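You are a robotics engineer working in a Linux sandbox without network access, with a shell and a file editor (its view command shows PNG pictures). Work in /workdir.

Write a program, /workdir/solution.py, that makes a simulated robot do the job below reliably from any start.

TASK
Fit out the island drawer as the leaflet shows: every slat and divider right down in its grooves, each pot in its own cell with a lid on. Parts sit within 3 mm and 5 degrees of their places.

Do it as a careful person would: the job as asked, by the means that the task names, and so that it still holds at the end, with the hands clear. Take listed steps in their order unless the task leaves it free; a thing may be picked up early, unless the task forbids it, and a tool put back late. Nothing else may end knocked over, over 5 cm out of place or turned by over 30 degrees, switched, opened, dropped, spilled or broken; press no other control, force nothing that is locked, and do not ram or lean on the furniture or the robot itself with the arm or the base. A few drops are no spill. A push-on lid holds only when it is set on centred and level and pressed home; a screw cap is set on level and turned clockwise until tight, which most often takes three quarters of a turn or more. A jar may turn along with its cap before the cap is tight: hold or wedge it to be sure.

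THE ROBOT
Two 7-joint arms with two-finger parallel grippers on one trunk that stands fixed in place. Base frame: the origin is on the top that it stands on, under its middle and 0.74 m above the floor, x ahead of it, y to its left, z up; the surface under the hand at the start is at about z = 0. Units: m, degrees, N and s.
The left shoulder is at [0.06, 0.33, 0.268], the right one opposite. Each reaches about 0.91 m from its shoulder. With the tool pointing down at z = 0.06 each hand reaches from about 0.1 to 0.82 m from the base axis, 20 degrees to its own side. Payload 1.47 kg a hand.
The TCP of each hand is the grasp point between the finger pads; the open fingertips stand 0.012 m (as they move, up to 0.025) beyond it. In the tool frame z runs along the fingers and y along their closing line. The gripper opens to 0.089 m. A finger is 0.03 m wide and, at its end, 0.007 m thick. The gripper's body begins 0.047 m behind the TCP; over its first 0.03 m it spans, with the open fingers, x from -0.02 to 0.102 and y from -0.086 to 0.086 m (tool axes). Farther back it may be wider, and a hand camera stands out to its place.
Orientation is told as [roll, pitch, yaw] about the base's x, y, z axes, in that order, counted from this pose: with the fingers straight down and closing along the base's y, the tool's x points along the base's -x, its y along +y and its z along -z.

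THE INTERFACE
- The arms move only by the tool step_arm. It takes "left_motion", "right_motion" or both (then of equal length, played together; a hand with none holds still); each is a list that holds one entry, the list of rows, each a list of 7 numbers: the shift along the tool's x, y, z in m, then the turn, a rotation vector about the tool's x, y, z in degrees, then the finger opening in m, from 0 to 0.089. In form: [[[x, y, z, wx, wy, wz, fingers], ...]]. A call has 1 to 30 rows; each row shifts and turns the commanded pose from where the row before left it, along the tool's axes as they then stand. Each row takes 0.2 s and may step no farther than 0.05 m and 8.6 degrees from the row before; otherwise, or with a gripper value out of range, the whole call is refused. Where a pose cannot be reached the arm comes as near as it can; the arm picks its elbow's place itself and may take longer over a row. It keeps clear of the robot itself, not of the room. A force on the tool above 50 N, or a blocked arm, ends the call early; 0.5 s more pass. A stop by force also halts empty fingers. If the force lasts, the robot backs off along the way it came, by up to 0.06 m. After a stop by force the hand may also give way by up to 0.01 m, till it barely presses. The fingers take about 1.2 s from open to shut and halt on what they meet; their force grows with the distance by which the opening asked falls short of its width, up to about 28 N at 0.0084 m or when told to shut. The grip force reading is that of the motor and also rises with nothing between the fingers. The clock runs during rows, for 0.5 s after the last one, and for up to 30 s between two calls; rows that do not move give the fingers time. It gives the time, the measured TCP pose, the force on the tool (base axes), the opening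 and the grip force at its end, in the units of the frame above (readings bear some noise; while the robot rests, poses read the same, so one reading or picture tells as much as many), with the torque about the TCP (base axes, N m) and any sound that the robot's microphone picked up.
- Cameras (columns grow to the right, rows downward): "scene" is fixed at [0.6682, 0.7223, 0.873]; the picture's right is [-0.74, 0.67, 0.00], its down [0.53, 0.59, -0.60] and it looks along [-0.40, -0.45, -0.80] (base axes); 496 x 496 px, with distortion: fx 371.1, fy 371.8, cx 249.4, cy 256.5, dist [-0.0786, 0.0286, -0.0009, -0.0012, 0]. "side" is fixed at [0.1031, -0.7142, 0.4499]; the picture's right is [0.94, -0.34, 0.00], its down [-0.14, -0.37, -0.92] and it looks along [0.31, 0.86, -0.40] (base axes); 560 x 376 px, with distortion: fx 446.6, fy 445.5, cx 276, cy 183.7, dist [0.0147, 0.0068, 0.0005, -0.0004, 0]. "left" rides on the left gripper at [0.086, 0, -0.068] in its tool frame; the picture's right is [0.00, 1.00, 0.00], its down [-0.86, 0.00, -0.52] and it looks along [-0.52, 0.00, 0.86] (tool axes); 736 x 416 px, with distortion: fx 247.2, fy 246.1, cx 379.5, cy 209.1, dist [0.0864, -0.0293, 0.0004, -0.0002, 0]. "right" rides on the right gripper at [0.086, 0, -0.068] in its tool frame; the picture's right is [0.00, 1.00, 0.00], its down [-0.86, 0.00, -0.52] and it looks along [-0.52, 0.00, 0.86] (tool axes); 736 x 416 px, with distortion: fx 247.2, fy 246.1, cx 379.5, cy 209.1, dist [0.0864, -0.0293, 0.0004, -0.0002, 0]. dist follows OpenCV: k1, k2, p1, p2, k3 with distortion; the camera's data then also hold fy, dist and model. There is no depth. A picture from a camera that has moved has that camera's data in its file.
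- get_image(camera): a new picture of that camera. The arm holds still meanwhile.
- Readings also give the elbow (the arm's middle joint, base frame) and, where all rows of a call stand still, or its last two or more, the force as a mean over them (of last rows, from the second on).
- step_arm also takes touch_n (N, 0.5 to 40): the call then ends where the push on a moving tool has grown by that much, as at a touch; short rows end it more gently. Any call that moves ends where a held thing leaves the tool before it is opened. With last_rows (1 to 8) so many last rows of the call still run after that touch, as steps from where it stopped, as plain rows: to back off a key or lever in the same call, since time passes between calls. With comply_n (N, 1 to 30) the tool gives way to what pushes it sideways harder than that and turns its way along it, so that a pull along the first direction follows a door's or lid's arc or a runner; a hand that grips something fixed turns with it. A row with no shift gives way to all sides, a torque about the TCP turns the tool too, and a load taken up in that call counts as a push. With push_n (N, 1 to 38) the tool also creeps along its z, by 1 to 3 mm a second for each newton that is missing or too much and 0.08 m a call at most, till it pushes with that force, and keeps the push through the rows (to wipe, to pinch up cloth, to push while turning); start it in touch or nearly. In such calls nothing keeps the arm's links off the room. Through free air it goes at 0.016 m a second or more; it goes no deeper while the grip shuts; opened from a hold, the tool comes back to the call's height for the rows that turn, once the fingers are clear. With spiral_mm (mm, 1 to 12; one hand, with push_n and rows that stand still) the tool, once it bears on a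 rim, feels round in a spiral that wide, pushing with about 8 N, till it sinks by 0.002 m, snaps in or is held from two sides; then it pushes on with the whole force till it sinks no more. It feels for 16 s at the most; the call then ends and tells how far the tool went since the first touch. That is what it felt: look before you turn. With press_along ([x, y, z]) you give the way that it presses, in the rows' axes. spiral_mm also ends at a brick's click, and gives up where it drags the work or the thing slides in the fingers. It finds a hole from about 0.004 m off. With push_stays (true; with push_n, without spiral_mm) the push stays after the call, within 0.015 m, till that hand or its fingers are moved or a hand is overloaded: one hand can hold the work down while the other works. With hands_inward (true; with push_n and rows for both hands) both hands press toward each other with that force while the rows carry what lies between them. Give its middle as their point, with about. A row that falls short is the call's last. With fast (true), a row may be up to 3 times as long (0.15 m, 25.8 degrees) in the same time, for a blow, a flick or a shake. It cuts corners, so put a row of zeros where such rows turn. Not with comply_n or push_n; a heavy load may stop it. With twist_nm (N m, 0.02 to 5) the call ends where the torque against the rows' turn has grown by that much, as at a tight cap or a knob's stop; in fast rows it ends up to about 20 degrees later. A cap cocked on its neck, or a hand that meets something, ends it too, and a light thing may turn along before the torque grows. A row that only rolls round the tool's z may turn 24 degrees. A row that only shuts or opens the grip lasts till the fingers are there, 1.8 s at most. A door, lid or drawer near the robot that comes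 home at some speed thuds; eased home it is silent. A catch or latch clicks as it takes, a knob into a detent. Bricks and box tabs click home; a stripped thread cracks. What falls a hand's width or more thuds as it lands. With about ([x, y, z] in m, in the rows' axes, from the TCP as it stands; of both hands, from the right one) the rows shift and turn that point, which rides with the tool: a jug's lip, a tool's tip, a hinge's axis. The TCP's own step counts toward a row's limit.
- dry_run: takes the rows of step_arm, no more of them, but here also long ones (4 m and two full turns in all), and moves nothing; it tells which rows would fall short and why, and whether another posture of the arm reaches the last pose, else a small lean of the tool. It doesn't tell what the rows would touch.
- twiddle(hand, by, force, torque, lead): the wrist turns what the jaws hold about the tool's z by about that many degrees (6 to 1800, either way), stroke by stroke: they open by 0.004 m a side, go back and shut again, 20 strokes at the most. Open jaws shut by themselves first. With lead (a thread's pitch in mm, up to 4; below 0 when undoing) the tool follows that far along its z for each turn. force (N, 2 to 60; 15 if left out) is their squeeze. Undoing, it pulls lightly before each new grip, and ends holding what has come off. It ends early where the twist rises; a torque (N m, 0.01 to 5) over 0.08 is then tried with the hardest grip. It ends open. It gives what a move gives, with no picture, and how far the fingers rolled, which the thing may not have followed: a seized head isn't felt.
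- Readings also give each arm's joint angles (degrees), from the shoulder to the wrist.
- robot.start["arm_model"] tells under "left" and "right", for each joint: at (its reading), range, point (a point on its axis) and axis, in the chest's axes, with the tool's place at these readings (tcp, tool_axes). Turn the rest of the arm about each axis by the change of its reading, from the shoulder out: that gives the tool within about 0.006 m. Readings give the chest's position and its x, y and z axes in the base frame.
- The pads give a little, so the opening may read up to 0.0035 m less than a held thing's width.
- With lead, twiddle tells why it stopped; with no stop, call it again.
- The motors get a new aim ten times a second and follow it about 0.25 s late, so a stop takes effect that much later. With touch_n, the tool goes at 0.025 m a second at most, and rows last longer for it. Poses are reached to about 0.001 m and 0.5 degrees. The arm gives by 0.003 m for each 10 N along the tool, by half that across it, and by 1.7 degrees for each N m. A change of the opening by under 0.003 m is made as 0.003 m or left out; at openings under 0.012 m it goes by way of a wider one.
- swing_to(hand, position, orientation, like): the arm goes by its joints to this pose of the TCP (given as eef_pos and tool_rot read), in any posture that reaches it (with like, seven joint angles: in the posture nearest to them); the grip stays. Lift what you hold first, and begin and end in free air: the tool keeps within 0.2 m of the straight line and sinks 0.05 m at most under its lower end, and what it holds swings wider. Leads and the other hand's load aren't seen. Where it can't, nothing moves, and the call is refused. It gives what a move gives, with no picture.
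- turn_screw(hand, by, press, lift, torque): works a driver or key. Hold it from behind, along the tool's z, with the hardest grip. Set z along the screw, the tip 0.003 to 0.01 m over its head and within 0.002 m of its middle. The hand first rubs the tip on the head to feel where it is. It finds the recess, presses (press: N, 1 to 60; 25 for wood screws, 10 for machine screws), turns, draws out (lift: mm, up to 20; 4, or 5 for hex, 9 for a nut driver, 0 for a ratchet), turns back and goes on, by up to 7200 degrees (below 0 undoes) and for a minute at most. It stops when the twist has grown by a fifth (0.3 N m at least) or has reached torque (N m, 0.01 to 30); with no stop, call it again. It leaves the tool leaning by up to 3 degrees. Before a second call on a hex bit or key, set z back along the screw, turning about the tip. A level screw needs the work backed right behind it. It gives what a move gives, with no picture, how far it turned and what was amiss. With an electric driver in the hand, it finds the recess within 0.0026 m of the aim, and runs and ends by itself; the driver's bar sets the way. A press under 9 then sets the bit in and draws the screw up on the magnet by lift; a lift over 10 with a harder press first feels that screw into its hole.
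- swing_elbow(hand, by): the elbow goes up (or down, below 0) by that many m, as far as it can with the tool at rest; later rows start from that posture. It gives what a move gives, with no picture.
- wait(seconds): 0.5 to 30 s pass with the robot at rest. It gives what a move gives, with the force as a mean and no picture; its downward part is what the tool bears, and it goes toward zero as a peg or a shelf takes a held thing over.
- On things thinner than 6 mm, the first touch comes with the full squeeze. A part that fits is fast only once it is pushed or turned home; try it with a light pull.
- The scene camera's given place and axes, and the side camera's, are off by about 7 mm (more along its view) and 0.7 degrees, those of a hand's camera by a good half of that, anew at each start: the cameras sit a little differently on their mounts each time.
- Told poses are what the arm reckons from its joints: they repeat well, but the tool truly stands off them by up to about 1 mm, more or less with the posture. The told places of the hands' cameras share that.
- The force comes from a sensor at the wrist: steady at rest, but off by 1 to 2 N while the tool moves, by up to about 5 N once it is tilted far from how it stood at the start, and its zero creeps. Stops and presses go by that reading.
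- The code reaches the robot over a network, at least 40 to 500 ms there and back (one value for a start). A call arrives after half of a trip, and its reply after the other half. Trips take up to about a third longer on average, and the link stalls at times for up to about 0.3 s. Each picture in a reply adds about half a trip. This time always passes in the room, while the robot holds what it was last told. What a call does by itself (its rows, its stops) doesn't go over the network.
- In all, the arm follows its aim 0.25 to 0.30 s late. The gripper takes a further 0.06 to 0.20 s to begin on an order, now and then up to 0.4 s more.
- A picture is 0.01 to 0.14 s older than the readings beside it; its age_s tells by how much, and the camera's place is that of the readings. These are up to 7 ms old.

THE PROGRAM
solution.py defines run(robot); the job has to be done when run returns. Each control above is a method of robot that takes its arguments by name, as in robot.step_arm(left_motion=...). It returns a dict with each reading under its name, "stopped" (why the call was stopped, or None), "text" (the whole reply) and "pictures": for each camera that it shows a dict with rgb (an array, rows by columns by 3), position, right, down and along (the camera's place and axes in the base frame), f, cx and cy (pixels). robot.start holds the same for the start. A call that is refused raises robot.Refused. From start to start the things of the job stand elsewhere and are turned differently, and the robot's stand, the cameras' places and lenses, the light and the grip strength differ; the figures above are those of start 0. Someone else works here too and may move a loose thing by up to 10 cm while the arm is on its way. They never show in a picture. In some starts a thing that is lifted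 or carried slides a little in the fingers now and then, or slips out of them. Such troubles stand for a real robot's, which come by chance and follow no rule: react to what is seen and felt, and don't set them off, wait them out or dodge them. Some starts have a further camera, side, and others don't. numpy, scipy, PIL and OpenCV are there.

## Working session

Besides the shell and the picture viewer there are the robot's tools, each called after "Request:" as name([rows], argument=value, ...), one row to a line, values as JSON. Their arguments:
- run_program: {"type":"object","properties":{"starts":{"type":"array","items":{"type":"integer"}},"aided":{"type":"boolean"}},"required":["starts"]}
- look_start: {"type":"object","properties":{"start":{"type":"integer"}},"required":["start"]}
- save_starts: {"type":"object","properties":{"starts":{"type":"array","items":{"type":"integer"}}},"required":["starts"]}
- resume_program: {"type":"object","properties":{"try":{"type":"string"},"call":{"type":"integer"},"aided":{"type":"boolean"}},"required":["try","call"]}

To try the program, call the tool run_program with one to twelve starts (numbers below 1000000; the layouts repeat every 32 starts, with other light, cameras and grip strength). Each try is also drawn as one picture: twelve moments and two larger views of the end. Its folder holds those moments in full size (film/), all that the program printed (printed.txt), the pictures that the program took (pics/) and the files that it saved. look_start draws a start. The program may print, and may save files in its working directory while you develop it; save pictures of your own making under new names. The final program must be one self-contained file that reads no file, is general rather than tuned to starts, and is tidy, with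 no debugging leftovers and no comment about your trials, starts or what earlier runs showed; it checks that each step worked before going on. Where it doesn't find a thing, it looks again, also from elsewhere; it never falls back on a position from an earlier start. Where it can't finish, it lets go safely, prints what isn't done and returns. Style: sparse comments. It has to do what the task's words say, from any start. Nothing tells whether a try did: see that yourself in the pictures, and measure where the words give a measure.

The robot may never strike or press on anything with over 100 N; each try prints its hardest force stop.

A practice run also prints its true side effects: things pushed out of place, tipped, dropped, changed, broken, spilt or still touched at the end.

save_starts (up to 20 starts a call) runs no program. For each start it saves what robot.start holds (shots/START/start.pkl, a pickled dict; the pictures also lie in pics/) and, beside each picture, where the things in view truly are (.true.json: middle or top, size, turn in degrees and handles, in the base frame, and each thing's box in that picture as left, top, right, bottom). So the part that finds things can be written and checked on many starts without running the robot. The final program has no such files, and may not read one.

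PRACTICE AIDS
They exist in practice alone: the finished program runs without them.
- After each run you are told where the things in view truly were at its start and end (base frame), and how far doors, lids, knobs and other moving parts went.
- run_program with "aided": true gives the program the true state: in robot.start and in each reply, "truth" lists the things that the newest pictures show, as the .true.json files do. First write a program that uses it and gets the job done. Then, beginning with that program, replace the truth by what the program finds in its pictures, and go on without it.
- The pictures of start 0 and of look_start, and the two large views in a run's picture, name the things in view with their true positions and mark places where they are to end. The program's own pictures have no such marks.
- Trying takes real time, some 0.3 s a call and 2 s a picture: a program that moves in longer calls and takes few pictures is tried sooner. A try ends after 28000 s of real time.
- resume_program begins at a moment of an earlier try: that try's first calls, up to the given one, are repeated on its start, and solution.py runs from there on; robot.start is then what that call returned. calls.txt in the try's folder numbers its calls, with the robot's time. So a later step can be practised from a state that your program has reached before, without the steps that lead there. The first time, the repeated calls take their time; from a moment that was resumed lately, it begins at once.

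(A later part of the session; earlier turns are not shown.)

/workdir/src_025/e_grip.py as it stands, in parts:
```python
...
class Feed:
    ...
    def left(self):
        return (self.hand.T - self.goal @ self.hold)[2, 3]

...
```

View /workdir/runs/025_start113/film.png

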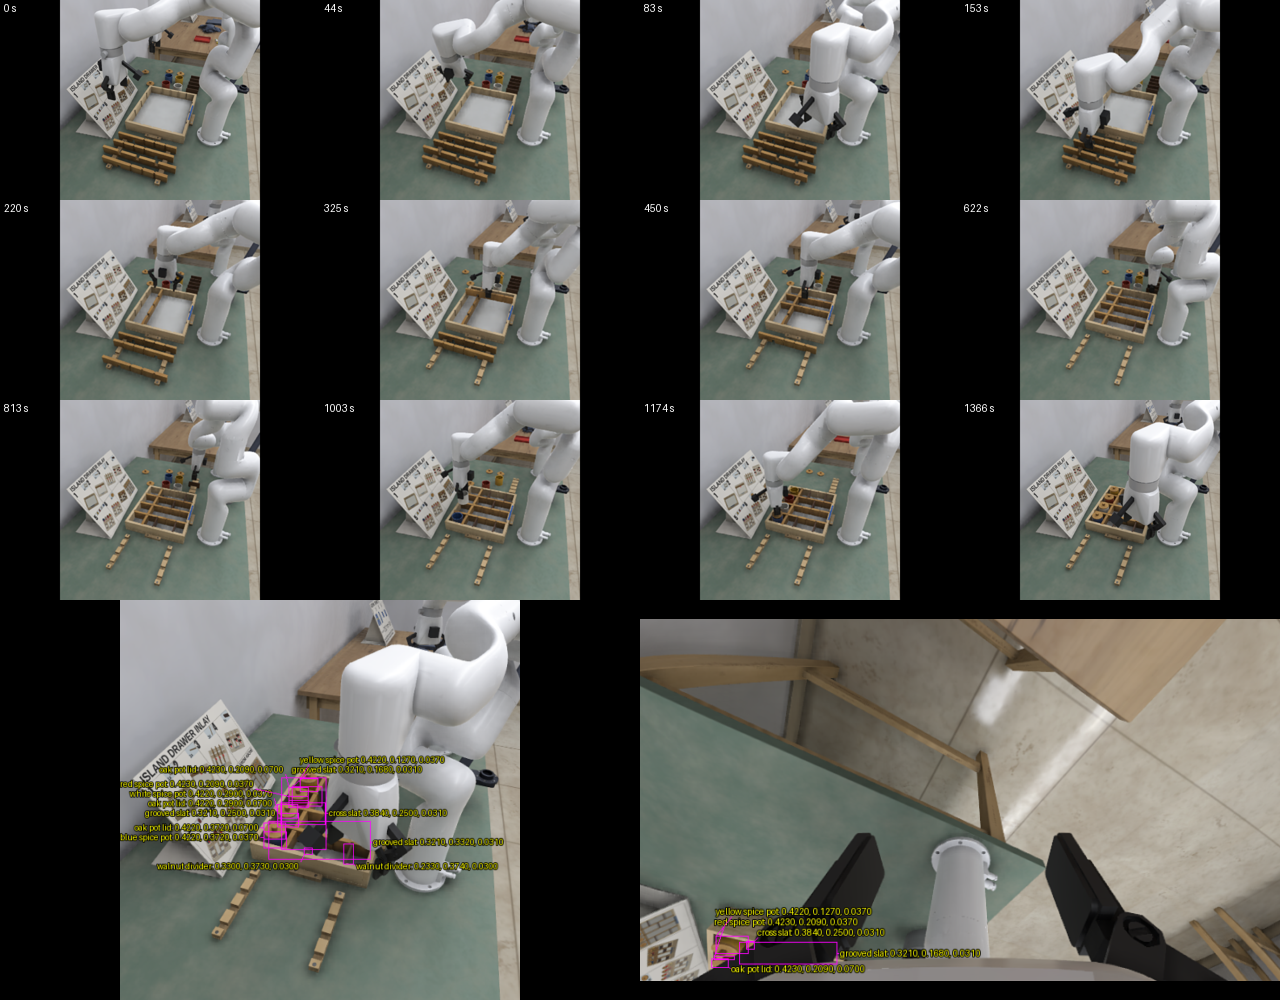

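Request:
run_program(starts=[114,115,116,117,118,119,120,121,122,123,124,125])

```text
start 114: the program ran to its end; ended at 1208 s after 684 calls; force stops 0; side effects: none; picture: runs/026_start114/film.png
truly, at the start (base frame, m): cross slat middle [0.332, 0.577, 0.025], turned 0.0 degrees; grooved slat middle [0.33, 0.485, 0.025], turned 0.0 degrees; grooved slat middle [0.33, 0.531, 0.025], turned -180.0 degrees; grooved slat middle [0.33, 0.623, 0.025], turned 0.0 degrees; walnut divider middle [0.21, 0.015, 0.024], turned 0.0 degrees; walnut divider middle [0.21, -0.027, 0.024], turned 0.0 degrees; walnut divider middle [0.21, -0.069, 0.024], turned 0.0 degrees; walnut divider middle [0.21, -0.111, 0.024], turned 0.0 degrees; walnut divider middle [0.21, -0.153, 0.024], turned 0.0 degrees; blue spice pot middle [0.389, -0.129, 0.027], turned -96.0 degrees; oak pot lid middle [0.299, -0.19, 0.013], turned 16.0 degrees; white spice pot middle [0.304, -0.004, 0.027], turned 177.0 degrees; oak pot lid middle [0.537, -0.219, 0.013], turned -24.0 degrees; red spice pot middle [0.382, 0.006, 0.027], turned -93.0 degrees; oak pot lid middle [0.478, -0.028, 0.013], turned -100.0 degrees; yellow spice pot middle [0.298, -0.086, 0.027], turned -82.0 degrees
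truly, at the end (base frame, m): cross slat middle [0.383, 0.251, 0.031], turned -90.0 degrees; grooved slat middle [0.32, 0.251, 0.031], turned 0.0 degrees; grooved slat middle [0.32, 0.333, 0.031], turned 0.0 degrees; grooved slat middle [0.32, 0.169, 0.031], turned 0.0 degrees; walnut divider middle [0.232, 0.374, 0.03], turned 90.0 degrees; walnut divider middle [0.331, 0.128, 0.03], turned -90.0 degrees; walnut divider middle [0.232, 0.127, 0.03], turned 90.0 degrees; walnut divider middle [0.33, 0.374, 0.03], turned -90.0 degrees; walnut divider middle [0.281, 0.211, 0.03], turned -90.0 degrees; blue spice pot middle [0.423, 0.374, 0.037], turned -95.0 degrees; oak pot lid middle [0.422, 0.373, 0.07], turned 16.0 degrees; white spice pot middle [0.422, 0.293, 0.037], turned 177.0 degrees; oak pot lid middle [0.422, 0.127, 0.07], turned -24.0 degrees; red spice pot middle [0.423, 0.21, 0.037], turned -93.0 degrees; oak pot lid middle [0.422, 0.293, 0.07], turned -100.0 degrees; yellow spice pot middle [0.422, 0.128, 0.037], turned -82.0 degrees
The drawer is fitted out.

start 115: the program ran to its end; ended at 1533 s after 857 calls; force stops 0; side effects: none; picture: runs/026_start115/film.png
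truly, at the start (base frame, m): cross slat middle [0.332, 0.577, 0.025], turned 0.0 degrees; grooved slat middle [0.33, 0.485, 0.025], turned 0.0 degrees; grooved slat middle [0.33, 0.531, 0.025], turned -180.0 degrees; grooved slat middle [0.33, 0.623, 0.025], turned 0.0 degrees; walnut divider middle [0.21, 0.015, 0.024], turned 0.0 degrees; walnut divider middle [0.21, -0.027, 0.024], turned 0.0 degrees; walnut divider middle [0.21, -0.069, 0.024], turned 0.0 degrees; walnut divider middle [0.21, -0.111, 0.024], turned 0.0 degrees; walnut divider middle [0.21, -0.153, 0.024], turned 0.0 degrees; blue spice pot middle [0.403, -0.07, 0.027], turned -97.0 degrees; oak pot lid middle [0.276, -0.273, 0.013], turned -96.0 degrees; white spice pot middle [0.317, 0.018, 0.027], turned -84.0 degrees; oak pot lid middle [0.387, -0.231, 0.013], turned -58.0 degrees; red spice pot middle [0.394, 0.023, 0.027], turned -86.0 degrees; oak pot lid middle [0.495, 0.028, 0.013], turned -104.0 degrees; yellow spice pot middle [0.302, -0.114, 0.027], turned -53.0 degrees
truly, at the end (base frame, m): cross slat middle [0.383, 0.25, 0.031], turned -90.0 degrees; grooved slat middle [0.32, 0.251, 0.031], turned 0.0 degrees; grooved slat middle [0.32, 0.332, 0.031], turned 0.0 degrees; grooved slat middle [0.32, 0.168, 0.031], turned 0.0 degrees; walnut divider middle [0.232, 0.375, 0.03], turned 90.0 degrees; walnut divider middle [0.33, 0.127, 0.03], turned -90.0 degrees; walnut divider middle [0.329, 0.373, 0.03], turned -90.0 degrees; walnut divider middle [0.281, 0.211, 0.03], turned -90.0 degrees; walnut divider middle [0.232, 0.126, 0.03], turned 90.0 degrees; blue spice pot middle [0.421, 0.373, 0.037], turned -97.0 degrees; oak pot lid middle [0.422, 0.209, 0.07], turned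 -96.0 degrees; white spice pot middle [0.422, 0.292, 0.037], turned -84.0 degrees; oak pot lid middle [0.423, 0.127, 0.07], turned -58.0 degrees; red spice pot middle [0.422, 0.21, 0.037], turned -85.0 degrees; oak pot lid middle [0.421, 0.373, 0.07], turned -104.0 degrees; yellow spice pot middle [0.422, 0.127, 0.037], turned -53.0 degrees
divider: it won't go in
The drawer is fitted out.

start 116: the program ran to its end; ended at 1269 s after 704 calls; force stops 0; side effects: none; picture: runs/026_start116/film.png
truly, at the start (base frame, m): cross slat middle [0.332, 0.577, 0.025], turned 0.0 degrees; grooved slat middle [0.33, 0.485, 0.025], turned 0.0 degrees; grooved slat middle [0.33, 0.531, 0.025], turned -180.0 degrees; grooved slat middle [0.33, 0.623, 0.025], turned 0.0 degrees; walnut divider middle [0.21, 0.015, 0.024], turned 0.0 degrees; walnut divider middle [0.21, -0.027, 0.024], turned 0.0 degrees; walnut divider middle [0.21, -0.069, 0.024], turned 0.0 degrees; walnut divider middle [0.21, -0.111, 0.024], turned 0.0 degrees; walnut divider middle [0.21, -0.153, 0.024], turned 0.0 degrees; blue spice pot middle [0.386, -0.114, 0.027], turned -113.0 degrees; oak pot lid middle [0.296, -0.211, 0.013], turned -77.0 degrees; white spice pot middle [0.316, 0.023, 0.027], turned -89.0 degrees; oak pot lid middle [0.452, -0.267, 0.013], turned -129.0 degrees; red spice pot middle [0.39, 0.012, 0.027], turned -90.0 degrees; oak pot lid middle [0.466, 0.0, 0.013], turned 84.0 degrees; yellow spice pot middle [0.299, -0.082, 0.027], turned -90.0 degrees
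truly, at the end (base frame, m): cross slat middle [0.383, 0.251, 0.031], turned -90.0 degrees; grooved slat middle [0.32, 0.25, 0.031], turned 0.0 degrees; grooved slat middle [0.32, 0.333, 0.031], turned 0.0 degrees; grooved slat middle [0.32, 0.169, 0.031], turned 0.0 degrees; walnut divider middle [0.33, 0.373, 0.03], turned -90.0 degrees; walnut divider middle [0.232, 0.375, 0.03], turned 90.0 degrees; walnut divider middle [0.331, 0.127, 0.03], turned 90.0 degrees; walnut divider middle [0.281, 0.209, 0.03], turned -90.0 degrees; walnut divider middle [0.232, 0.128, 0.03], turned -90.0 degrees; blue spice pot middle [0.422, 0.374, 0.037], turned -113.0 degrees; oak pot lid middle [0.422, 0.373, 0.07], turned -77.0 degrees; white spice pot middle [0.422, 0.292, 0.037], turned 92.0 degrees; oak pot lid middle [0.422, 0.128, 0.07], turned -129.0 degrees; red spice pot middle [0.422, 0.21, 0.037], turned -180.0 degrees; oak pot lid middle [0.422, 0.291, 0.07], turned 84.0 degrees; yellow spice pot middle [0.422, 0.128, 0.037], turned -90.0 degrees
The drawer is fitted out.

start 117: the program ran to its end; ended at 1344 s after 678 calls; force stops 0; side effects: none; picture: runs/026_start117/film.png
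truly, at the start (base frame, m): cross slat middle [0.332, 0.577, 0.025], turned 0.0 degrees; grooved slat middle [0.33, 0.485, 0.025], turned 0.0 degrees; grooved slat middle [0.33, 0.531, 0.025], turned -180.0 degrees; grooved slat middle [0.33, 0.623, 0.025], turned 0.0 degrees; walnut divider middle [0.21, 0.015, 0.024], turned 0.0 degrees; walnut divider middle [0.21, -0.027, 0.024], turned 0.0 degrees; walnut divider middle [0.21, -0.069, 0.024], turned 0.0 degrees; walnut divider middle [0.21, -0.111, 0.024], turned 0.0 degrees; walnut divider middle [0.21, -0.153, 0.024], turned 0.0 degrees; blue spice pot middle [0.389, -0.071, 0.027], turned -92.0 degrees; oak pot lid middle [0.269, -0.222, 0.013], turned 102.0 degrees; white spice pot middle [0.303, 0.027, 0.027], turned -81.0 degrees; oak pot lid middle [0.379, -0.302, 0.013], turned 140.0 degrees; red spice pot middle [0.384, 0.007, 0.027], turned -86.0 degrees; oak pot lid middle [0.514, 0.03, 0.013], turned -82.0 degrees; yellow spice pot middle [0.305, -0.12, 0.027], turned -74.0 degrees
truly, at the end (base frame, m): cross slat middle [0.383, 0.25, 0.031], turned -90.0 degrees; grooved slat middle [0.32, 0.25, 0.031], turned 0.0 degrees; grooved slat middle [0.32, 0.332, 0.031], turned 0.0 degrees; grooved slat middle [0.32, 0.168, 0.031], turned 0.0 degrees; walnut divider middle [0.33, 0.373, 0.03], turned -90.0 degrees; walnut divider middle [0.232, 0.374, 0.03], turned 90.0 degrees; walnut divider middle [0.331, 0.127, 0.03], turned 90.0 degrees; walnut divider middle [0.281, 0.209, 0.03], turned -90.0 degrees; walnut divider middle [0.232, 0.128, 0.03], turned -90.0 degrees; blue spice pot middle [0.423, 0.372, 0.037], turned -93.0 degrees; oak pot lid middle [0.421, 0.29, 0.07], turned 102.0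 degrees; white spice pot middle [0.421, 0.291, 0.037], turned -171.0 degrees; oak pot lid middle [0.422, 0.127, 0.07], turned 140.0 degrees; red spice pot middle [0.421, 0.209, 0.037], turned -85.0 degrees; oak pot lid middle [0.422, 0.372, 0.07], turned -82.0 degrees; yellow spice pot middle [0.421, 0.126, 0.037], turned -74.0 degrees
The drawer is fitted out.

start 118: the program ran to its end; ended at 1410 s after 683 calls; force stops 0; side effects: none; picture: runs/026_start118/film.png
truly, at the start (base frame, m): cross slat middle [0.382, 0.577, 0.025], turned 0.0 degrees; grooved slat middle [0.301, 0.449, 0.021], turned -178.0 degrees; grooved slat middle [0.38, 0.531, 0.025], turned -180.0 degrees; grooved slat middle [0.364, 0.721, 0.021], turned -177.0 degrees; walnut divider middle [0.26, 0.015, 0.024], turned 0.0 degrees; walnut divider middle [0.26, -0.027, 0.024], turned 0.0 degrees; walnut divider middle [0.26, -0.069, 0.024], turned 0.0 degrees; walnut divider middle [0.26, -0.111, 0.024], turned 0.0 degrees; walnut divider middle [0.26, -0.153, 0.024], turned 0.0 degrees; blue spice pot middle [0.457, -0.101, 0.027], turned -80.0 degrees; oak pot lid middle [0.476, -0.176, 0.013], turned -91.0 degrees; white spice pot middle [0.364, 0.011, 0.027], turned -101.0 degrees; oak pot lid middle [0.288, -0.297, 0.013], turned 24.0 degrees; red spice pot middle [0.446, 0.003, 0.027], turned -114.0 degrees; oak pot lid middle [0.585, 0.004, 0.013], turned -59.0 degrees; yellow spice pot middle [0.356, -0.076, 0.027], turned -91.0 degrees
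truly, at the end (base frame, m): cross slat middle [0.433, 0.25, 0.031], turned -90.0 degrees; grooved slat middle [0.37, 0.332, 0.031], turned 0.0 degrees; grooved slat middle [0.37, 0.25, 0.031], turned 0.0 degrees; grooved slat middle [0.37, 0.168, 0.031], turned 0.0 degrees; walnut divider middle [0.282, 0.374, 0.03], turned -90.0 degrees; walnut divider middle [0.38, 0.373, 0.03], turned -90.0 degrees; walnut divider middle [0.331, 0.208, 0.03], turned 90.0 degrees; walnut divider middle [0.282, 0.127, 0.03], turned -90.0 degrees; walnut divider middle [0.38, 0.126, 0.03], turned 90.0 degrees; blue spice pot middle [0.472, 0.373, 0.037], turned -80.0 degrees; oak pot lid middle [0.472, 0.291, 0.07], turned -91.0 degrees; white spice pot middle [0.472, 0.291, 0.037], turned 169.0 degrees; oak pot lid middle [0.472, 0.127, 0.07], turned 25.0 degrees; red spice pot middle [0.472, 0.209, 0.037], turned -19.0 degrees; oak pot lid middle [0.472, 0.373, 0.07], turned -59.0 degrees; yellow spice pot middle [0.472, 0.127, 0.037], turned -91.0 degrees
The drawer is fitted out.

start 119: the program ran to its end; ended at 1275 s after 727 calls; force stops 0; side effects: none; picture: runs/026_start119/film.png
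truly, at the start (base frame, m): cross slat middle [0.332, 0.577, 0.025], turned 0.0 degrees; grooved slat middle [0.231, 0.446, 0.021], turned 3.0 degrees; grooved slat middle [0.33, 0.531, 0.025], turned -180.0 degrees; grooved slat middle [0.33, 0.623, 0.025], turned 0.0 degrees; walnut divider middle [0.21, 0.015, 0.024], turned 0.0 degrees; walnut divider middle [0.21, -0.027, 0.024], turned 0.0 degrees; walnut divider middle [0.21, -0.069, 0.024], turned 0.0 degrees; walnut divider middle [0.21, -0.111, 0.024], turned 0.0 degrees; walnut divider middle [0.21, -0.153, 0.024], turned 0.0 degrees; blue spice pot middle [0.401, -0.124, 0.027], turned -126.0 degrees; oak pot lid middle [0.276, -0.214, 0.013], turned -44.0 degrees; white spice pot middle [0.316, -0.002, 0.027], turned 2.0 degrees; oak pot lid middle [0.541, -0.241, 0.013], turned -43.0 degrees; red spice pot middle [0.395, -0.004, 0.027], turned -91.0 degrees; oak pot lid middle [0.521, -0.005, 0.013], turned -97.0 degrees; yellow spice pot middle [0.298, -0.079, 0.027], turned -98.0 degrees
truly, at the end (base frame, m): cross slat middle [0.383, 0.25, 0.031], turned -90.0 degrees; grooved slat middle [0.32, 0.332, 0.031], turned 0.0 degrees; grooved slat middle [0.319, 0.251, 0.031], turned 0.0 degrees; grooved slat middle [0.32, 0.169, 0.031], turned 0.0 degrees; walnut divider middle [0.232, 0.372, 0.03], turned 90.0 degrees; walnut divider middle [0.33, 0.128, 0.03], turned -90.0 degrees; walnut divider middle [0.232, 0.126, 0.03], turned 90.0 degrees; walnut divider middle [0.33, 0.374, 0.03], turned -90.0 degrees; walnut divider middle [0.281, 0.21, 0.03], turned -90.0 degrees; blue spice pot middle [0.422, 0.372, 0.037], turned -127.0 degrees; oak pot lid middle [0.422, 0.291, 0.07], turned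 -46.0 degrees; white spice pot middle [0.422, 0.291, 0.037], turned 1.0 degrees; oak pot lid middle [0.421, 0.127, 0.07], turned -44.0 degrees; red spice pot middle [0.422, 0.209, 0.037], turned -91.0 degrees; oak pot lid middle [0.422, 0.373, 0.07], turned -98.0 degrees; yellow spice pot middle [0.422, 0.127, 0.037], turned -99.0 degrees
white pot: it isn't where it was
lid: it slipped out of the fingers
The drawer is fitted out.

start 120: the program ran to its end; ended at 1333 s after 733 calls; force stops 0; side effects: none; picture: runs/026_start120/film.png
truly, at the start (base frame, m): cross slat middle [0.332, 0.577, 0.025], turned 0.0 degrees; grooved slat middle [0.33, 0.485, 0.025], turned 0.0 degrees; grooved slat middle [0.33, 0.531, 0.025], turned -180.0 degrees; grooved slat middle [0.33, 0.623, 0.025], turned 0.0 degrees; walnut divider middle [0.21, 0.015, 0.024], turned 0.0 degrees; walnut divider middle [0.21, -0.027, 0.024], turned 0.0 degrees; walnut divider middle [0.21, -0.069, 0.024], turned 0.0 degrees; walnut divider middle [0.21, -0.111, 0.024], turned 0.0 degrees; walnut divider middle [0.21, -0.153, 0.024], turned 0.0 degrees; blue spice pot middle [0.412, -0.075, 0.027], turned -81.0 degrees; oak pot lid middle [0.345, -0.159, 0.013], turned -90.0 degrees; white spice pot middle [0.309, -0.003, 0.027], turned -97.0 degrees; oak pot lid middle [0.53, -0.184, 0.013], turned 170.0 degrees; red spice pot middle [0.397, 0.02, 0.027], turned -157.0 degrees; oak pot lid middle [0.518, 0.015, 0.013], turned 152.0 degrees; yellow spice pot middle [0.305, -0.086, 0.027], turned -88.0 degrees
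truly, at the end (base frame, m): cross slat middle [0.383, 0.25, 0.031], turned -90.0 degrees; grooved slat middle [0.32, 0.25, 0.031], turned 0.0 degrees; grooved slat middle [0.321, 0.333, 0.031], turned 0.0 degrees; grooved slat middle [0.32, 0.168, 0.031], turned 0.0 degrees; walnut divider middle [0.232, 0.374, 0.03], turned 90.0 degrees; walnut divider middle [0.232, 0.128, 0.03], turned -90.0 degrees; walnut divider middle [0.33, 0.127, 0.03], turned 90.0 degrees; walnut divider middle [0.331, 0.374, 0.03], turned -90.0 degrees; walnut divider middle [0.281, 0.21, 0.03], turned -90.0 degrees; blue spice pot middle [0.422, 0.374, 0.037], turned -80.0 degrees; oak pot lid middle [0.423, 0.291, 0.07], turned -90.0 degrees; white spice pot middle [0.423, 0.292, 0.037], turned -97.0 degrees; oak pot lid middle [0.421, 0.127, 0.07], turned 170.0 degrees; red spice pot middle [0.422, 0.209, 0.037], turned -157.0 degrees; oak pot lid middle [0.423, 0.373, 0.07], turned 152.0 degrees; yellow spice pot middle [0.422, 0.127, 0.037], turned -89.0 degrees
yellow pot: the fingers missed it
The drawer is fitted out.

start 121: the program ran to its end; ended at 1192 s after 681 calls; force stops 0; side effects: none; picture: runs/026_start121/film.png
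truly, at the start (base frame, m): cross slat middle [0.383, 0.577, 0.025], turned 1.0 degrees; grooved slat middle [0.38, 0.485, 0.025], turned 0.0 degrees; grooved slat middle [0.38, 0.531, 0.025], turned -180.0 degrees; grooved slat middle [0.38, 0.623, 0.025], turned 0.0 degrees; walnut divider middle [0.26, 0.015, 0.024], turned 0.0 degrees; walnut divider middle [0.26, -0.027, 0.024], turned 0.0 degrees; walnut divider middle [0.26, -0.069, 0.024], turned 0.0 degrees; walnut divider middle [0.26, -0.111, 0.024], turned 0.0 degrees; walnut divider middle [0.26, -0.153, 0.024], turned 0.0 degrees; blue spice pot middle [0.487, -0.076, 0.027], turned -106.0 degrees; oak pot lid middle [0.281, -0.239, 0.013], turned -50.0 degrees; white spice pot middle [0.345, 0.024, 0.027], turned -78.0 degrees; oak pot lid middle [0.444, -0.176, 0.013], turned -50.0 degrees; red spice pot middle [0.44, 0.023, 0.027], turned 62.0 degrees; oak pot lid middle [0.543, 0.011, 0.013], turned -92.0 degrees; yellow spice pot middle [0.386, -0.087, 0.027], turned -115.0 degrees
truly, at the end (base frame, m): cross slat middle [0.434, 0.25, 0.031], turned 90.0 degrees; grooved slat middle [0.371, 0.25, 0.031], turned 0.0 degrees; grooved slat middle [0.37, 0.332, 0.031], turned 0.0 degrees; grooved slat middle [0.37, 0.168, 0.031], turned 0.0 degrees; walnut divider middle [0.282, 0.373, 0.03], turned 90.0 degrees; walnut divider middle [0.38, 0.374, 0.03], turned -90.0 degrees; walnut divider middle [0.379, 0.126, 0.03], turned 90.0 degrees; walnut divider middle [0.331, 0.209, 0.03], turned -90.0 degrees; walnut divider middle [0.282, 0.126, 0.03], turned 90.0 degrees; blue spice pot middle [0.473, 0.373, 0.037], turned -105.0 degrees; oak pot lid middle [0.473, 0.291, 0.07], turned -49.0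 degrees; white spice pot middle [0.473, 0.291, 0.037], turned 102.0 degrees; oak pot lid middle [0.473, 0.209, 0.07], turned -50.0 degrees; red spice pot middle [0.472, 0.209, 0.037], turned 151.0 degrees; oak pot lid middle [0.472, 0.373, 0.07], turned -91.0 degrees; yellow spice pot middle [0.471, 0.126, 0.037], turned -114.0 degrees
The drawer is fitted out.

start 122: the program ran to its end; ended at 138 s after 78 calls; force stops 0; side effects: none; picture: runs/026_start122/film.png
truly, at the start (base frame, m): cross slat middle [0.332, 0.577, 0.025], turned 0.0 degrees; grooved slat middle [0.33, 0.485, 0.025], turned 0.0 degrees; grooved slat middle [0.33, 0.531, 0.025], turned -180.0 degrees; grooved slat middle [0.33, 0.623, 0.025], turned 0.0 degrees; walnut divider middle [0.21, 0.015, 0.024], turned 0.0 degrees; walnut divider middle [0.21, -0.027, 0.024], turned 0.0 degrees; walnut divider middle [0.21, -0.069, 0.024], turned 0.0 degrees; walnut divider middle [0.21, -0.111, 0.024], turned 0.0 degrees; walnut divider middle [0.21, -0.153, 0.024], turned 0.0 degrees; blue spice pot middle [0.39, -0.081, 0.027], turned -98.0 degrees; oak pot lid middle [0.303, -0.25, 0.013], turned 71.0 degrees; white spice pot middle [0.31, 0.015, 0.027], turned -87.0 degrees; oak pot lid middle [0.388, -0.229, 0.013], turned -101.0 degrees; red spice pot middle [0.391, 0.029, 0.027], turned -99.0 degrees; oak pot lid middle [0.512, 0.014, 0.013], turned -109.0 degrees; yellow spice pot middle [0.317, -0.108, 0.027], turned -90.0 degrees
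truly, at the end (base frame, m): cross slat middle [0.332, 0.577, 0.025], turned 0.0 degrees; grooved slat middle [0.33, 0.485, 0.025], turned 0.0 degrees; grooved slat middle [0.33, 0.531, 0.025], turned -180.0 degrees; grooved slat middle [0.33, 0.623, 0.025], turned 0.0 degrees; walnut divider middle [0.21, 0.015, 0.024], turned 0.0 degrees; walnut divider middle [0.21, -0.027, 0.024], turned 0.0 degrees; walnut divider middle [0.21, -0.069, 0.024], turned 0.0 degrees; walnut divider middle [0.21, -0.111, 0.024], turned 0.0 degrees; walnut divider middle [0.21, -0.153, 0.024], turned 0.0 degrees; blue spice pot middle [0.39, -0.081, 0.027], turned -98.0 degrees; oak pot lid middle [0.303, -0.25, 0.013], turned 71.0 degrees; white spice pot middle [0.31, 0.015, 0.027], turned -87.0 degrees; oak pot lid middle [0.388, -0.229, 0.013], turned -101.0 degrees; red spice pot middle [0.391, 0.029, 0.027], turned -99.0 degrees; oak pot lid middle [0.512, 0.014, 0.013], turned -109.0 degrees; yellow spice pot middle [0.317, -0.108, 0.027], turned -90.0 degrees
Stopped: the left camera can't be calibrated
Not in place: 1 x cross slat, 3 x grooved slat, 5 x divider, 1 x blue pot, 1 x white pot, 1 x red pot, 1 x yellow pot, 4 x lid

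start 123: the program ran to its end; ended at 1888 s after 849 calls; force stops 0; side effects: none; picture: runs/026_start123/film.png
truly, at the start (base frame, m): cross slat middle [0.329, 0.577, 0.025], turned 0.0 degrees; grooved slat middle [0.33, 0.485, 0.025], turned 0.0 degrees; grooved slat middle [0.33, 0.531, 0.025], turned -180.0 degrees; grooved slat middle [0.33, 0.623, 0.025], turned 0.0 degrees; walnut divider middle [0.21, 0.015, 0.024], turned 0.0 degrees; walnut divider middle [0.21, -0.027, 0.024], turned 0.0 degrees; walnut divider middle [0.21, -0.069, 0.024], turned 0.0 degrees; walnut divider middle [0.21, -0.111, 0.024], turned 0.0 degrees; walnut divider middle [0.21, -0.153, 0.024], turned 0.0 degrees; blue spice pot middle [0.38, -0.116, 0.027], turned -86.0 degrees; oak pot lid middle [0.318, -0.237, 0.013], turned 104.0 degrees; white spice pot middle [0.292, 0.019, 0.027], turned -86.0 degrees; oak pot lid middle [0.478, -0.197, 0.013], turned -9.0 degrees; red spice pot middle [0.378, 0.003, 0.027], turned -138.0 degrees; oak pot lid middle [0.54, 0.058, 0.013], turned -116.0 degrees; yellow spice pot middle [0.305, -0.08, 0.027], turned -90.0 degrees
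truly, at the end (base frame, m): cross slat middle [0.383, 0.25, 0.031], turned -90.0 degrees; grooved slat middle [0.32, 0.251, 0.031], turned 0.0 degrees; grooved slat middle [0.32, 0.333, 0.031], turned 0.0 degrees; grooved slat middle [0.32, 0.169, 0.031], turned 0.0 degrees; walnut divider middle [0.232, 0.374, 0.03], turned 90.0 degrees; walnut divider middle [0.232, 0.129, 0.03], turned -90.0 degrees; walnut divider middle [0.33, 0.127, 0.03], turned 90.0 degrees; walnut divider middle [0.33, 0.374, 0.03], turned 89.0 degrees; walnut divider middle [0.281, 0.21, 0.03], turned -90.0 degrees; blue spice pot middle [0.423, 0.373, 0.037], turned -82.0 degrees; oak pot lid middle [0.422, 0.209, 0.07], turned 104.0 degrees; white spice pot middle [0.422, 0.291, 0.037], turned -177.0 degrees; oak pot lid middle [0.421, 0.128, 0.07], turned -6.0 degrees; red spice pot middle [0.422, 0.21, 0.037], turned 131.0 degrees; oak pot lid middle [0.423, 0.373, 0.07], turned -119.0 degrees; yellow spice pot middle [0.421, 0.127, 0.037], turned -90.0 degrees
grooved slat: it slipped out of the fingers
grooved slat: the fingers met something
The drawer is fitted out.

start 124: the program ran to its end; ended at 1234 s after 696 calls; force stops 0; side effects: none; picture: runs/026_start124/film.png
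truly, at the start (base frame, m): cross slat middle [0.332, 0.577, 0.025], turned 0.0 degrees; grooved slat middle [0.33, 0.485, 0.025], turned 0.0 degrees; grooved slat middle [0.33, 0.531, 0.025], turned -180.0 degrees; grooved slat middle [0.33, 0.623, 0.025], turned 0.0 degrees; walnut divider middle [0.21, 0.015, 0.024], turned 0.0 degrees; walnut divider middle [0.21, -0.027, 0.024], turned 0.0 degrees; walnut divider middle [0.21, -0.069, 0.024], turned 0.0 degrees; walnut divider middle [0.21, -0.111, 0.024], turned 0.0 degrees; walnut divider middle [0.21, -0.153, 0.024], turned 0.0 degrees; blue spice pot middle [0.387, -0.084, 0.027], turned -69.0 degrees; oak pot lid middle [0.336, -0.267, 0.013], turned 119.0 degrees; white spice pot middle [0.319, 0.005, 0.027], turned -86.0 degrees; oak pot lid middle [0.318, -0.179, 0.013], turned -92.0 degrees; red spice pot middle [0.396, 0.011, 0.027], turned 79.0 degrees; oak pot lid middle [0.546, 0.025, 0.013], turned 152.0 degrees; yellow spice pot middle [0.299, -0.077, 0.027], turned -92.0 degrees
truly, at the end (base frame, m): cross slat middle [0.383, 0.25, 0.031], turned 90.0 degrees; grooved slat middle [0.32, 0.25, 0.031], turned 0.0 degrees; grooved slat middle [0.32, 0.332, 0.031], turned 0.0 degrees; grooved slat middle [0.32, 0.168, 0.031], turned 0.0 degrees; walnut divider middle [0.232, 0.127, 0.03], turned -90.0 degrees; walnut divider middle [0.232, 0.373, 0.03], turned 90.0 degrees; walnut divider middle [0.33, 0.127, 0.03], turned 90.0 degrees; walnut divider middle [0.33, 0.373, 0.03], turned -90.0 degrees; walnut divider middle [0.281, 0.21, 0.03], turned -90.0 degrees; blue spice pot middle [0.423, 0.372, 0.037], turned -71.0 degrees; oak pot lid middle [0.423, 0.127, 0.07], turned 119.0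 degrees; white spice pot middle [0.422, 0.291, 0.037], turned 94.0 degrees; oak pot lid middle [0.423, 0.372, 0.07], turned -92.0 degrees; red spice pot middle [0.423, 0.209, 0.037], turned 81.0 degrees; oak pot lid middle [0.422, 0.29, 0.07], turned 152.0 degrees; yellow spice pot middle [0.423, 0.127, 0.037], turned -92.0 degrees
red pot: it isn't where it was
The drawer is fitted out.

start 125: the program ran to its end; ended at 1485 s after 705 calls; force stops 0; side effects: none; picture: runs/026_start125/film.png
truly, at the start (base frame, m): cross slat middle [0.382, 0.577, 0.025], turned 0.0 degrees; grooved slat middle [0.38, 0.485, 0.025], turned 0.0 degrees; grooved slat middle [0.38, 0.531, 0.025], turned -180.0 degrees; grooved slat middle [0.38, 0.623, 0.025], turned 0.0 degrees; walnut divider middle [0.26, 0.015, 0.024], turned 0.0 degrees; walnut divider middle [0.26, -0.027, 0.024], turned 0.0 degrees; walnut divider middle [0.26, -0.069, 0.024], turned 0.0 degrees; walnut divider middle [0.26, -0.111, 0.024], turned 0.0 degrees; walnut divider middle [0.26, -0.153, 0.024], turned 0.0 degrees; blue spice pot middle [0.458, -0.117, 0.027], turned -72.0 degrees; oak pot lid middle [0.356, -0.249, 0.013], turned -30.0 degrees; white spice pot middle [0.359, 0.02, 0.027], turned -115.0 degrees; oak pot lid middle [0.511, -0.221, 0.013], turned 72.0 degrees; red spice pot middle [0.445, 0.001, 0.027], turned -104.0 degrees; oak pot lid middle [0.541, -0.001, 0.013], turned -90.0 degrees; yellow spice pot middle [0.362, -0.071, 0.027], turned -86.0 degrees
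truly, at the end (base frame, m): cross slat middle [0.433, 0.25, 0.031], turned 90.0 degrees; grooved slat middle [0.37, 0.251, 0.031], turned 0.0 degrees; grooved slat middle [0.37, 0.332, 0.031], turned 0.0 degrees; grooved slat middle [0.37, 0.168, 0.031], turned 0.0 degrees; walnut divider middle [0.283, 0.373, 0.03], turned 90.0 degrees; walnut divider middle [0.38, 0.374, 0.03], turned -90.0 degrees; walnut divider middle [0.331, 0.21, 0.03], turned -90.0 degrees; walnut divider middle [0.282, 0.126, 0.03], turned 90.0 degrees; walnut divider middle [0.381, 0.127, 0.03], turned 90.0 degrees; blue spice pot middle [0.472, 0.373, 0.037], turned -72.0 degrees; oak pot lid middle [0.473, 0.292, 0.07], turned -30.0 degrees; white spice pot middle [0.472, 0.292, 0.037], turned -116.0 degrees; oak pot lid middle [0.472, 0.128, 0.07], turned 71.0 degrees; red spice pot middle [0.473, 0.21, 0.037], turned -103.0 degrees; oak pot lid middle [0.472, 0.373, 0.07], turned -87.0 degrees; yellow spice pot middle [0.473, 0.128, 0.037], turned -88.0 degrees
lid: the fingers missed it
The drawer is fitted out.
```

```bash
cd /workdir && ls runs/026_start122/pics | grep png | tr '\n' ' '; python3 - <<'E'
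import cv2,glob,numpy as np
a=sorted(glob.glob('/workdir/runs/026_start122/pics/*left.png'))[1:5]
b=sorted(glob.glob('/workdir/runs/026_start120/pics/*left.png'))[1:3]
im=[cv2.resize(cv2.imread(f),None,fx=.75,fy=.75,interpolation=cv2.INTER_AREA) for f in a+b]
cv2.imwrite('/workdir/tmp/m122.png',np.vstack([np.hstack(im[i:i+2]) for i in (0,2,4)]))
E
cat src/b_view.py; cat dev.py
```

```text
000_left.png 000_right.png 000_scene.png 000_side.png 005_left.png 008_left.png 012_left.png 016_left.png 020_left.png 024_left.png 028_left.png 032_left.png 035_left.png 039_left.png 043_left.png 046_left.png 050_left.png 053_left.png 057_left.png 061_left.png 064_left.png 068_left.png 071_left.png 075_left.png 079_left.png 082_left.png 086_left.png 090_left.png 093_left.png 

# ---------------------------------------------------------------- pictures

BENCH_RGB = np.array([99.0, 110.0, 100.0])
FLOOR_GREY = 175

# Colours are strips in the plane of log(R/G) and log(B/G): the two ends, half the width and the range of brightness.
COLOURS = {
    "oak": [((0.22, -0.36), (0.31, -0.63), 0.07, (30, 400))],
    "pale": [((0.10, -0.19), (0.16, -0.29), 0.07, (50, 400))],
    "walnut": [((0.15, -0.08), (0.38, -0.23), 0.08, (10, 135)), ((0.15, -0.08), (0.32, -0.34), 0.08, (10, 95))],
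    "red": [((0.4, -0.05), (1.3, -0.35), 0.2, (15, 400))],
    "yellow": [((0.18, -0.7), (0.35, -1.65), 0.16, (20, 400))],
    "blue": [((-0.12, 0.18), (-0.58, 0.58), 0.14, (15, 400))],
    "white": [((0.01, -0.02), (0.07, -0.11), 0.05, (40, 400))],
    "bench": [((-0.09, -0.10), (-0.13, -0.10), 0.045, (40, 160))],
}
DIRECTIONS = 8


class Camera:
    """What is learnt about a hand camera: how it sits on its mount, and its colour gains."""

    def __init__(self):
        self.fix = np.eye(4)
        self.calibrated = False
        self.gain = None

    def balance_on_bench(self, rgb):
        pixels = cv2.blur(rgb, (5, 5))[::4, ::4].reshape(-1, 3) + 1.0
        pixels = pixels[pixels[:, 1] > 0.5 * np.median(pixels[:, 1])]
        greenness = pixels[:, 1] / (0.7 * pixels[:, 0] + 0.3 * pixels[:, 2])
        self.gain = BENCH_RGB / np.median(pixels[greenness > np.quantile(greenness, 0.75)], axis=0)


class View:
    def __init__(self, picture, camera, gap):
        self.camera, self.rgb, self.gap = camera, np.ascontiguousarray(picture["rgb"]), gap
        axes = np.array([picture["right"], picture["down"], picture["along"]]).T
        self.told = frame(Rotation.from_matrix(axes).as_matrix(), picture["position"])
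        self.fix = np.eye(4)
        self.focal = np.array([picture["f"], picture.get("fy", picture["f"])], np.float32)
        self.centre = np.array([picture["cx"], picture["cy"]], np.float32) - 0.45
        self.distortion = [float(k) for k in picture.get("dist", np.zeros(5))]
        self.size = np.array(self.rgb.shape[1::-1])
        if camera.gain is None:
            camera.balance_on_bench(self.rgb)
        self.develop()

    def develop(self):
        self.image = cv2.GaussianBlur((self.rgb * self.camera.gain).astype(np.float32), (0, 0), 0.7)
        self.maps = {}
        covered = np.zeros(self.rgb.shape[:2], np.uint8)
        covered[-20:] = covered[0] = covered[:, 0] = covered[:, -1] = 1
        to_camera = inv(MOUNT @ self.camera.fix)
        for low, high in gripper_boxes(self.gap)[:8]:
            corners = self.pixels(apply(to_camera, lattice(low, high, 1)))
            cv2.fillConvexPoly(covered, cv2.convexHull(np.round(corners).astype(np.int32)), 1)
        margin = 5 if self.camera.calibrated else 25
        self.clear = cv2.dilate(covered, np.ones((margin, margin), np.uint8)) == 0

    @property
    def T(self):
        return self.told @ self.camera.fix @ self.fix

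    @property
    def eye(self):
        return self.T[:3, 3]

    @property
    def tool(self):
        return self.T @ inv(MOUNT @ self.camera.fix)

    def pixels(self, local):
        k1, k2, p1, p2, k3 = self.distortion
        depth = np.maximum(local[..., 2], 1e-4)
        x, y = local[..., 0] / depth, local[..., 1] / depth
        r2 = np.minimum(x * x + y * y, 3.2)
        radial = 1 + r2 * (k1 + r2 * (k2 + r2 * k3)) + np.clip(2 * (p1 * y + p2 * x), -0.1, 0.1)
        return np.stack([x * radial + p2 * r2, y * radial + p1 * r2], -1) * self.focal + self.centre

    def project(self, points):
        return self.pixels(apply(inv(self.T).astype(points.dtype), points))

    def index(self, pixels):
        column, row = np.moveaxis(np.clip(pixels + 0.5, 0, self.size - 1).astype(int), -1, 0)
        return row, column

    def shows(self, points, occluders):
        shown = self.clear[self.index(self.project(points))]
        for body in occluders:
            shown[shown] = ~body.hides(points[shown], self.eye)
        return shown

    def coloured(self, colour, points):
        if colour not in self.maps:
            log, brightness, mask = np.log(self.image + 8), self.image.max(2), False
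            for start, end, width, (darkest, brightest) in COLOURS[colour]:
                chroma, run = log[..., ::2] - log[..., 1:2] - np.float32(start), np.float32(end) - np.float32(start)
                near = norm(chroma - np.clip(chroma @ run / (run @ run), 0, 1)[..., None] * run, axis=2) < width
                mask |= near & (brightness > darkest) & (brightness < brightest)
            self.maps[colour] = (cv2.blur(np.float32(mask), (5, 5)) > (0.9 if colour == "bench" else 0.3)) & self.clear
        return self.maps[colour][self.index(self.project(points))]

    def edge_map(self, blur):
        """For each direction, how near each pixel is to an edge that runs that way."""
        if blur not in self.maps:
            gx, gy = (cv2.Sobel(self.image, cv2.CV_32F, *order) / 8 for order in ((1, 0), (0, 1)))
            xx, xy, yy = ((a * b).sum(2) / (norm(self.image, axis=2) + 20) for a, b in ((gx, gx), (gx, gy), (gy, gy)))
            across, contrast = np.arctan2(2 * xy, xx - yy) / 2, np.sqrt(xx + yy)
            crest = cv2.Canny(*((100 * contrast * f(across)).astype(np.int16) for f in (np.cos, np.sin)), 20, 35,
                              L2gradient=True) > 0
            layers = []
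            for k in range(DIRECTIONS):
                fitting = crest & (np.abs(np.cos(across - k * np.pi / DIRECTIONS)) < 0.4)
                layers.append(cv2.distanceTransform((~fitting).astype(np.uint8), cv2.DIST_L2, 3))
            self.maps[blur] = (255 / (1 + (np.minimum(layers, 99) / blur) ** 2)).astype(np.uint8)
        return self.maps[blur]

    def nearest_edges(self, pixels, normals, reach):
        """Offsets along the normals to the likeliest edges, and the edges' contrasts."""
        steps = np.arange(-reach - 1, reach + 1.01, 0.5)
        line = pixels[:, None] + steps[:, None] * normals[:, None]
        profile = 0
        for aside in (-1, 0, 1):
            at = (line + aside * (normals[:, ::-1] * (1, -1))[:, None]).astype(np.float32)
            profile = profile + cv2.remap(self.image, at, None, cv2.INTER_CUBIC, borderMode=cv2.BORDER_REPLICATE) / 3
        slope = norm(profile[:, 2:] - profile[:, :-2], axis=2)
        level = np.sqrt(norm(profile[:, 2:-2], axis=2) + 20)
        before, here, after, steps = slope[:, :-2], slope[:, 1:-1], slope[:, 2:], steps[2:-2]
        contrast = ((here > before) & (here >= after)) * here / level
        best = np.arange(len(pixels)), (contrast * np.exp(-0.85 * (steps / reach) ** 2)).argmax(1)
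        bend = np.minimum(before[best] - 2 * here[best] + after[best], -1e-6)
        return steps[best[1]] + np.clip(0.25 * (before[best] - after[best]) / bend, -0.5, 0.5), contrast[best]

    def match(self, body, occluders, reach):
        """Pairs the body's visible edge points with edges in the picture."""
        points, tangents = body.shape.outline(apply(inv(body.T), self.eye))
        world = apply(body.T, points)
        pixels = self.project(world)
        run = (self.project(apply(body.T, points + 1e-4 * tangents)) - pixels) / 1e-4
        keep = norm(run, axis=1) * norm(world - self.eye, axis=1) > 0.3 * self.focal[0]
        keep[keep] = self.shows(world[keep], [body, *occluders])
        normals = unit(run[keep])[:, ::-1] * (1, -1)
        offsets, contrast = self.nearest_edges(pixels[keep], normals, reach) if keep.any() else np.zeros((2, 0))
        return points[keep], tangents[keep], normals, offsets, contrast


def fit(body, views, occluders, reaches, leeway, view_leeway=spread(0.01, 0.002), mount_leeway=None):
    """Lays the body's edges on those in the pictures, moving it, each view and the mount within their leeways."""
    origin, camera = body.T.copy(), views[0].camera
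    stiffness = 1 / np.r_[leeway, spread(1e-4, 1e-5) if mount_leeway is None else mount_leeway,
                          np.tile(view_leeway, len(views))] ** 2
    for reach in reaches:
        slopes, errors, trust = [], [], []
        for k, view in enumerate(views):
            points, _, normals, offsets, contrast = view.match(body, occluders, reach)
            to_camera = inv(view.T) @ body.T
            local = apply(to_camera, points)
            pixels = view.pixels(local)
            pull = np.stack([((view.pixels(local + 1e-5 * e) - pixels) * normals).sum(1) / 1e-5 for e in (X, Y, Z)], 1)
            own = pull @ to_camera[:3, :3]
            J = np.zeros((len(points), len(stiffness)))
            J[:, :6] = np.c_[own, np.cross(points, own)]
            J[:, 6:12] = J[:, 12 + 6 * k:18 + 6 * k] = -np.c_[pull, np.cross(local, pull)]
            slopes.append(J)
            errors.append(offsets)
            trust.append(np.clip((contrast - 0.15) / 0.8, 0, 1))
        J, errors, trust = np.vstack(slopes), np.concatenate(errors), np.concatenate(trust)
        strayed = np.concatenate([to_twist(inv(origin) @ body.T), to_twist(camera.fix) * (mount_leeway is not None),
                                  *(to_twist(view.fix) for view in views)])
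        step = np.zeros(len(stiffness))
        for scale in np.linspace(0.8, 0.2, 8) * reach:
            weighted = J.T * (trust / (1 + ((errors - J @ step) / scale) ** 2))
            step = np.linalg.solve(weighted @ J + np.diag(stiffness), weighted @ errors - stiffness * strayed)
        body.T = body.T @ from_twist(step[:6])
        if mount_leeway is not None:
            camera.fix = camera.fix @ from_twist(step[6:12])
        for view, twist in zip(views, step[12:].reshape(-1, 6)):
            view.fix = view.fix @ from_twist(twist)
import glob,pickle,time,sys
import numpy as np
np.set_printoptions(suppress=True,precision=2,linewidth=170)
for f in sorted(glob.glob('/workdir/src/*.py')): exec(compile(open(f).read(),f,'exec'))
exec(compile(open('/workdir/dbg.py').read(),'dbg.py','exec'))
def note(*a): print(*map(fmt,a))
from mont import mont
def dataset(s):
    d=pickle.load(open(f'runs/006_start{s}/views.pkl','rb'));cams={k:Camera() for k in('left','right')}
    V=[View(p,cams[p['side']],p['gap']) for p in d['views']]
    parts=[]
    for t in d['truth']:
        n=t['name'];sh,col={'cross':(CROSS,'oak'),'grooved':(SLAT,'oak'),'walnut':(DIVIDER,'walnut'),'oak':(LID,'oak')}.get(n.split()[0],(POT,n.split()[0]))
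        parts.append(Body(n,sh,col,pose(*t['centre'],yaw=t['yaw'])))
    dr=Body('drawer',DRAWER,'pale',pose(parts[4].T[0,3]+.11,.25,0))
    return V,cams,parts,dr
def show(T): return np.r_[T[:3,3]*1e3,Rotation.from_matrix(T[:3,:3]).as_euler('xyz',degrees=True)]
def draw(v,bodies,occ=None,sc=2):
    im=cv2.resize(np.clip(v.image,0,255).astype(np.uint8)[:,:,::-1],None,fx=sc,fy=sc,interpolation=cv2.INTER_CUBIC)
    im[cv2.resize((~v.clear).astype(np.uint8),None,fx=sc,fy=sc)>0,0]=90
    for b in bodies:
        if b.T is None: continue
        P,_,n,off,c=v.match(b,[o for o in (bodies if occ is None else occ) if o is not b and o.T is not None],2)
        for q,o,k in zip(v.project(apply(b.T,P)),off,c):
            cv2.circle(im,tuple(np.round(((q+.5)*sc-.5)*16).astype(int).tolist()),8,(0,255,0) if abs(o)<1 and k>.3 else (0,0,255),-1,cv2.LINE_AA,4)
    return im
S=[2,3,8,9,16,22,23,24,25,31]
def calibrated(s):
    V,cams,parts,dr=dataset(s)
    for side,vs in(('left',V[8:13]),('right',V[13:])):
        d=dr.at(dr.T.copy())
        fit(d,vs,[],(8,5,3,2,1.5,1.5),spread((10,10,.5),(.05,.05,2)),spread(.1,.02),spread(4,.5))
        cams[side].calibrated=True
        fl=apply(d.T,lattice((-.08,-.1,FLOOR),(.08,.1,FLOOR),.01))
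        cams[side].gain*=175/np.mean([np.median(v.image[v.index(v.project(fl[v.shows(fl,[])]))],axis=0) for v in vs],0)
    for v in V: v.develop()
    return V,cams,parts,dr
def err(b,parts):
    c=[p for p in parts if p.shape is b.shape and p.colour==b.colour]
    t=min(c,key=lambda p:norm(p.T[:3,3]-b.T[:3,3]));e=show(inv(t.T)@b.T)
    if b.shape.round: e[5]=0
    if b.shape is DIVIDER: e[5]=(e[5]+90)%180-90
    return e
import json
def pic(path,cam=None,gap=0.089):
    p=json.load(open(path+'.json'));p['rgb']=cv2.imread(path+'.png')[:,:,::-1]
    return View(p,cam or Camera(),gap)
def runviews(d,job,side,a,b):
    cam=[h.camera for h in job.hands if h.side==side][0]
    return [pic(f[:-5],cam) for f in sorted(glob.glob(f'{d}/pics/*_{side}.json'),key=lambda f:int(f.split('/')[-1].split('_')[0]))[a:b]]
def cp(d,tag): return load(sorted(glob.glob(f'runs/{d}/k*_{tag}.pkl'))[0])
```

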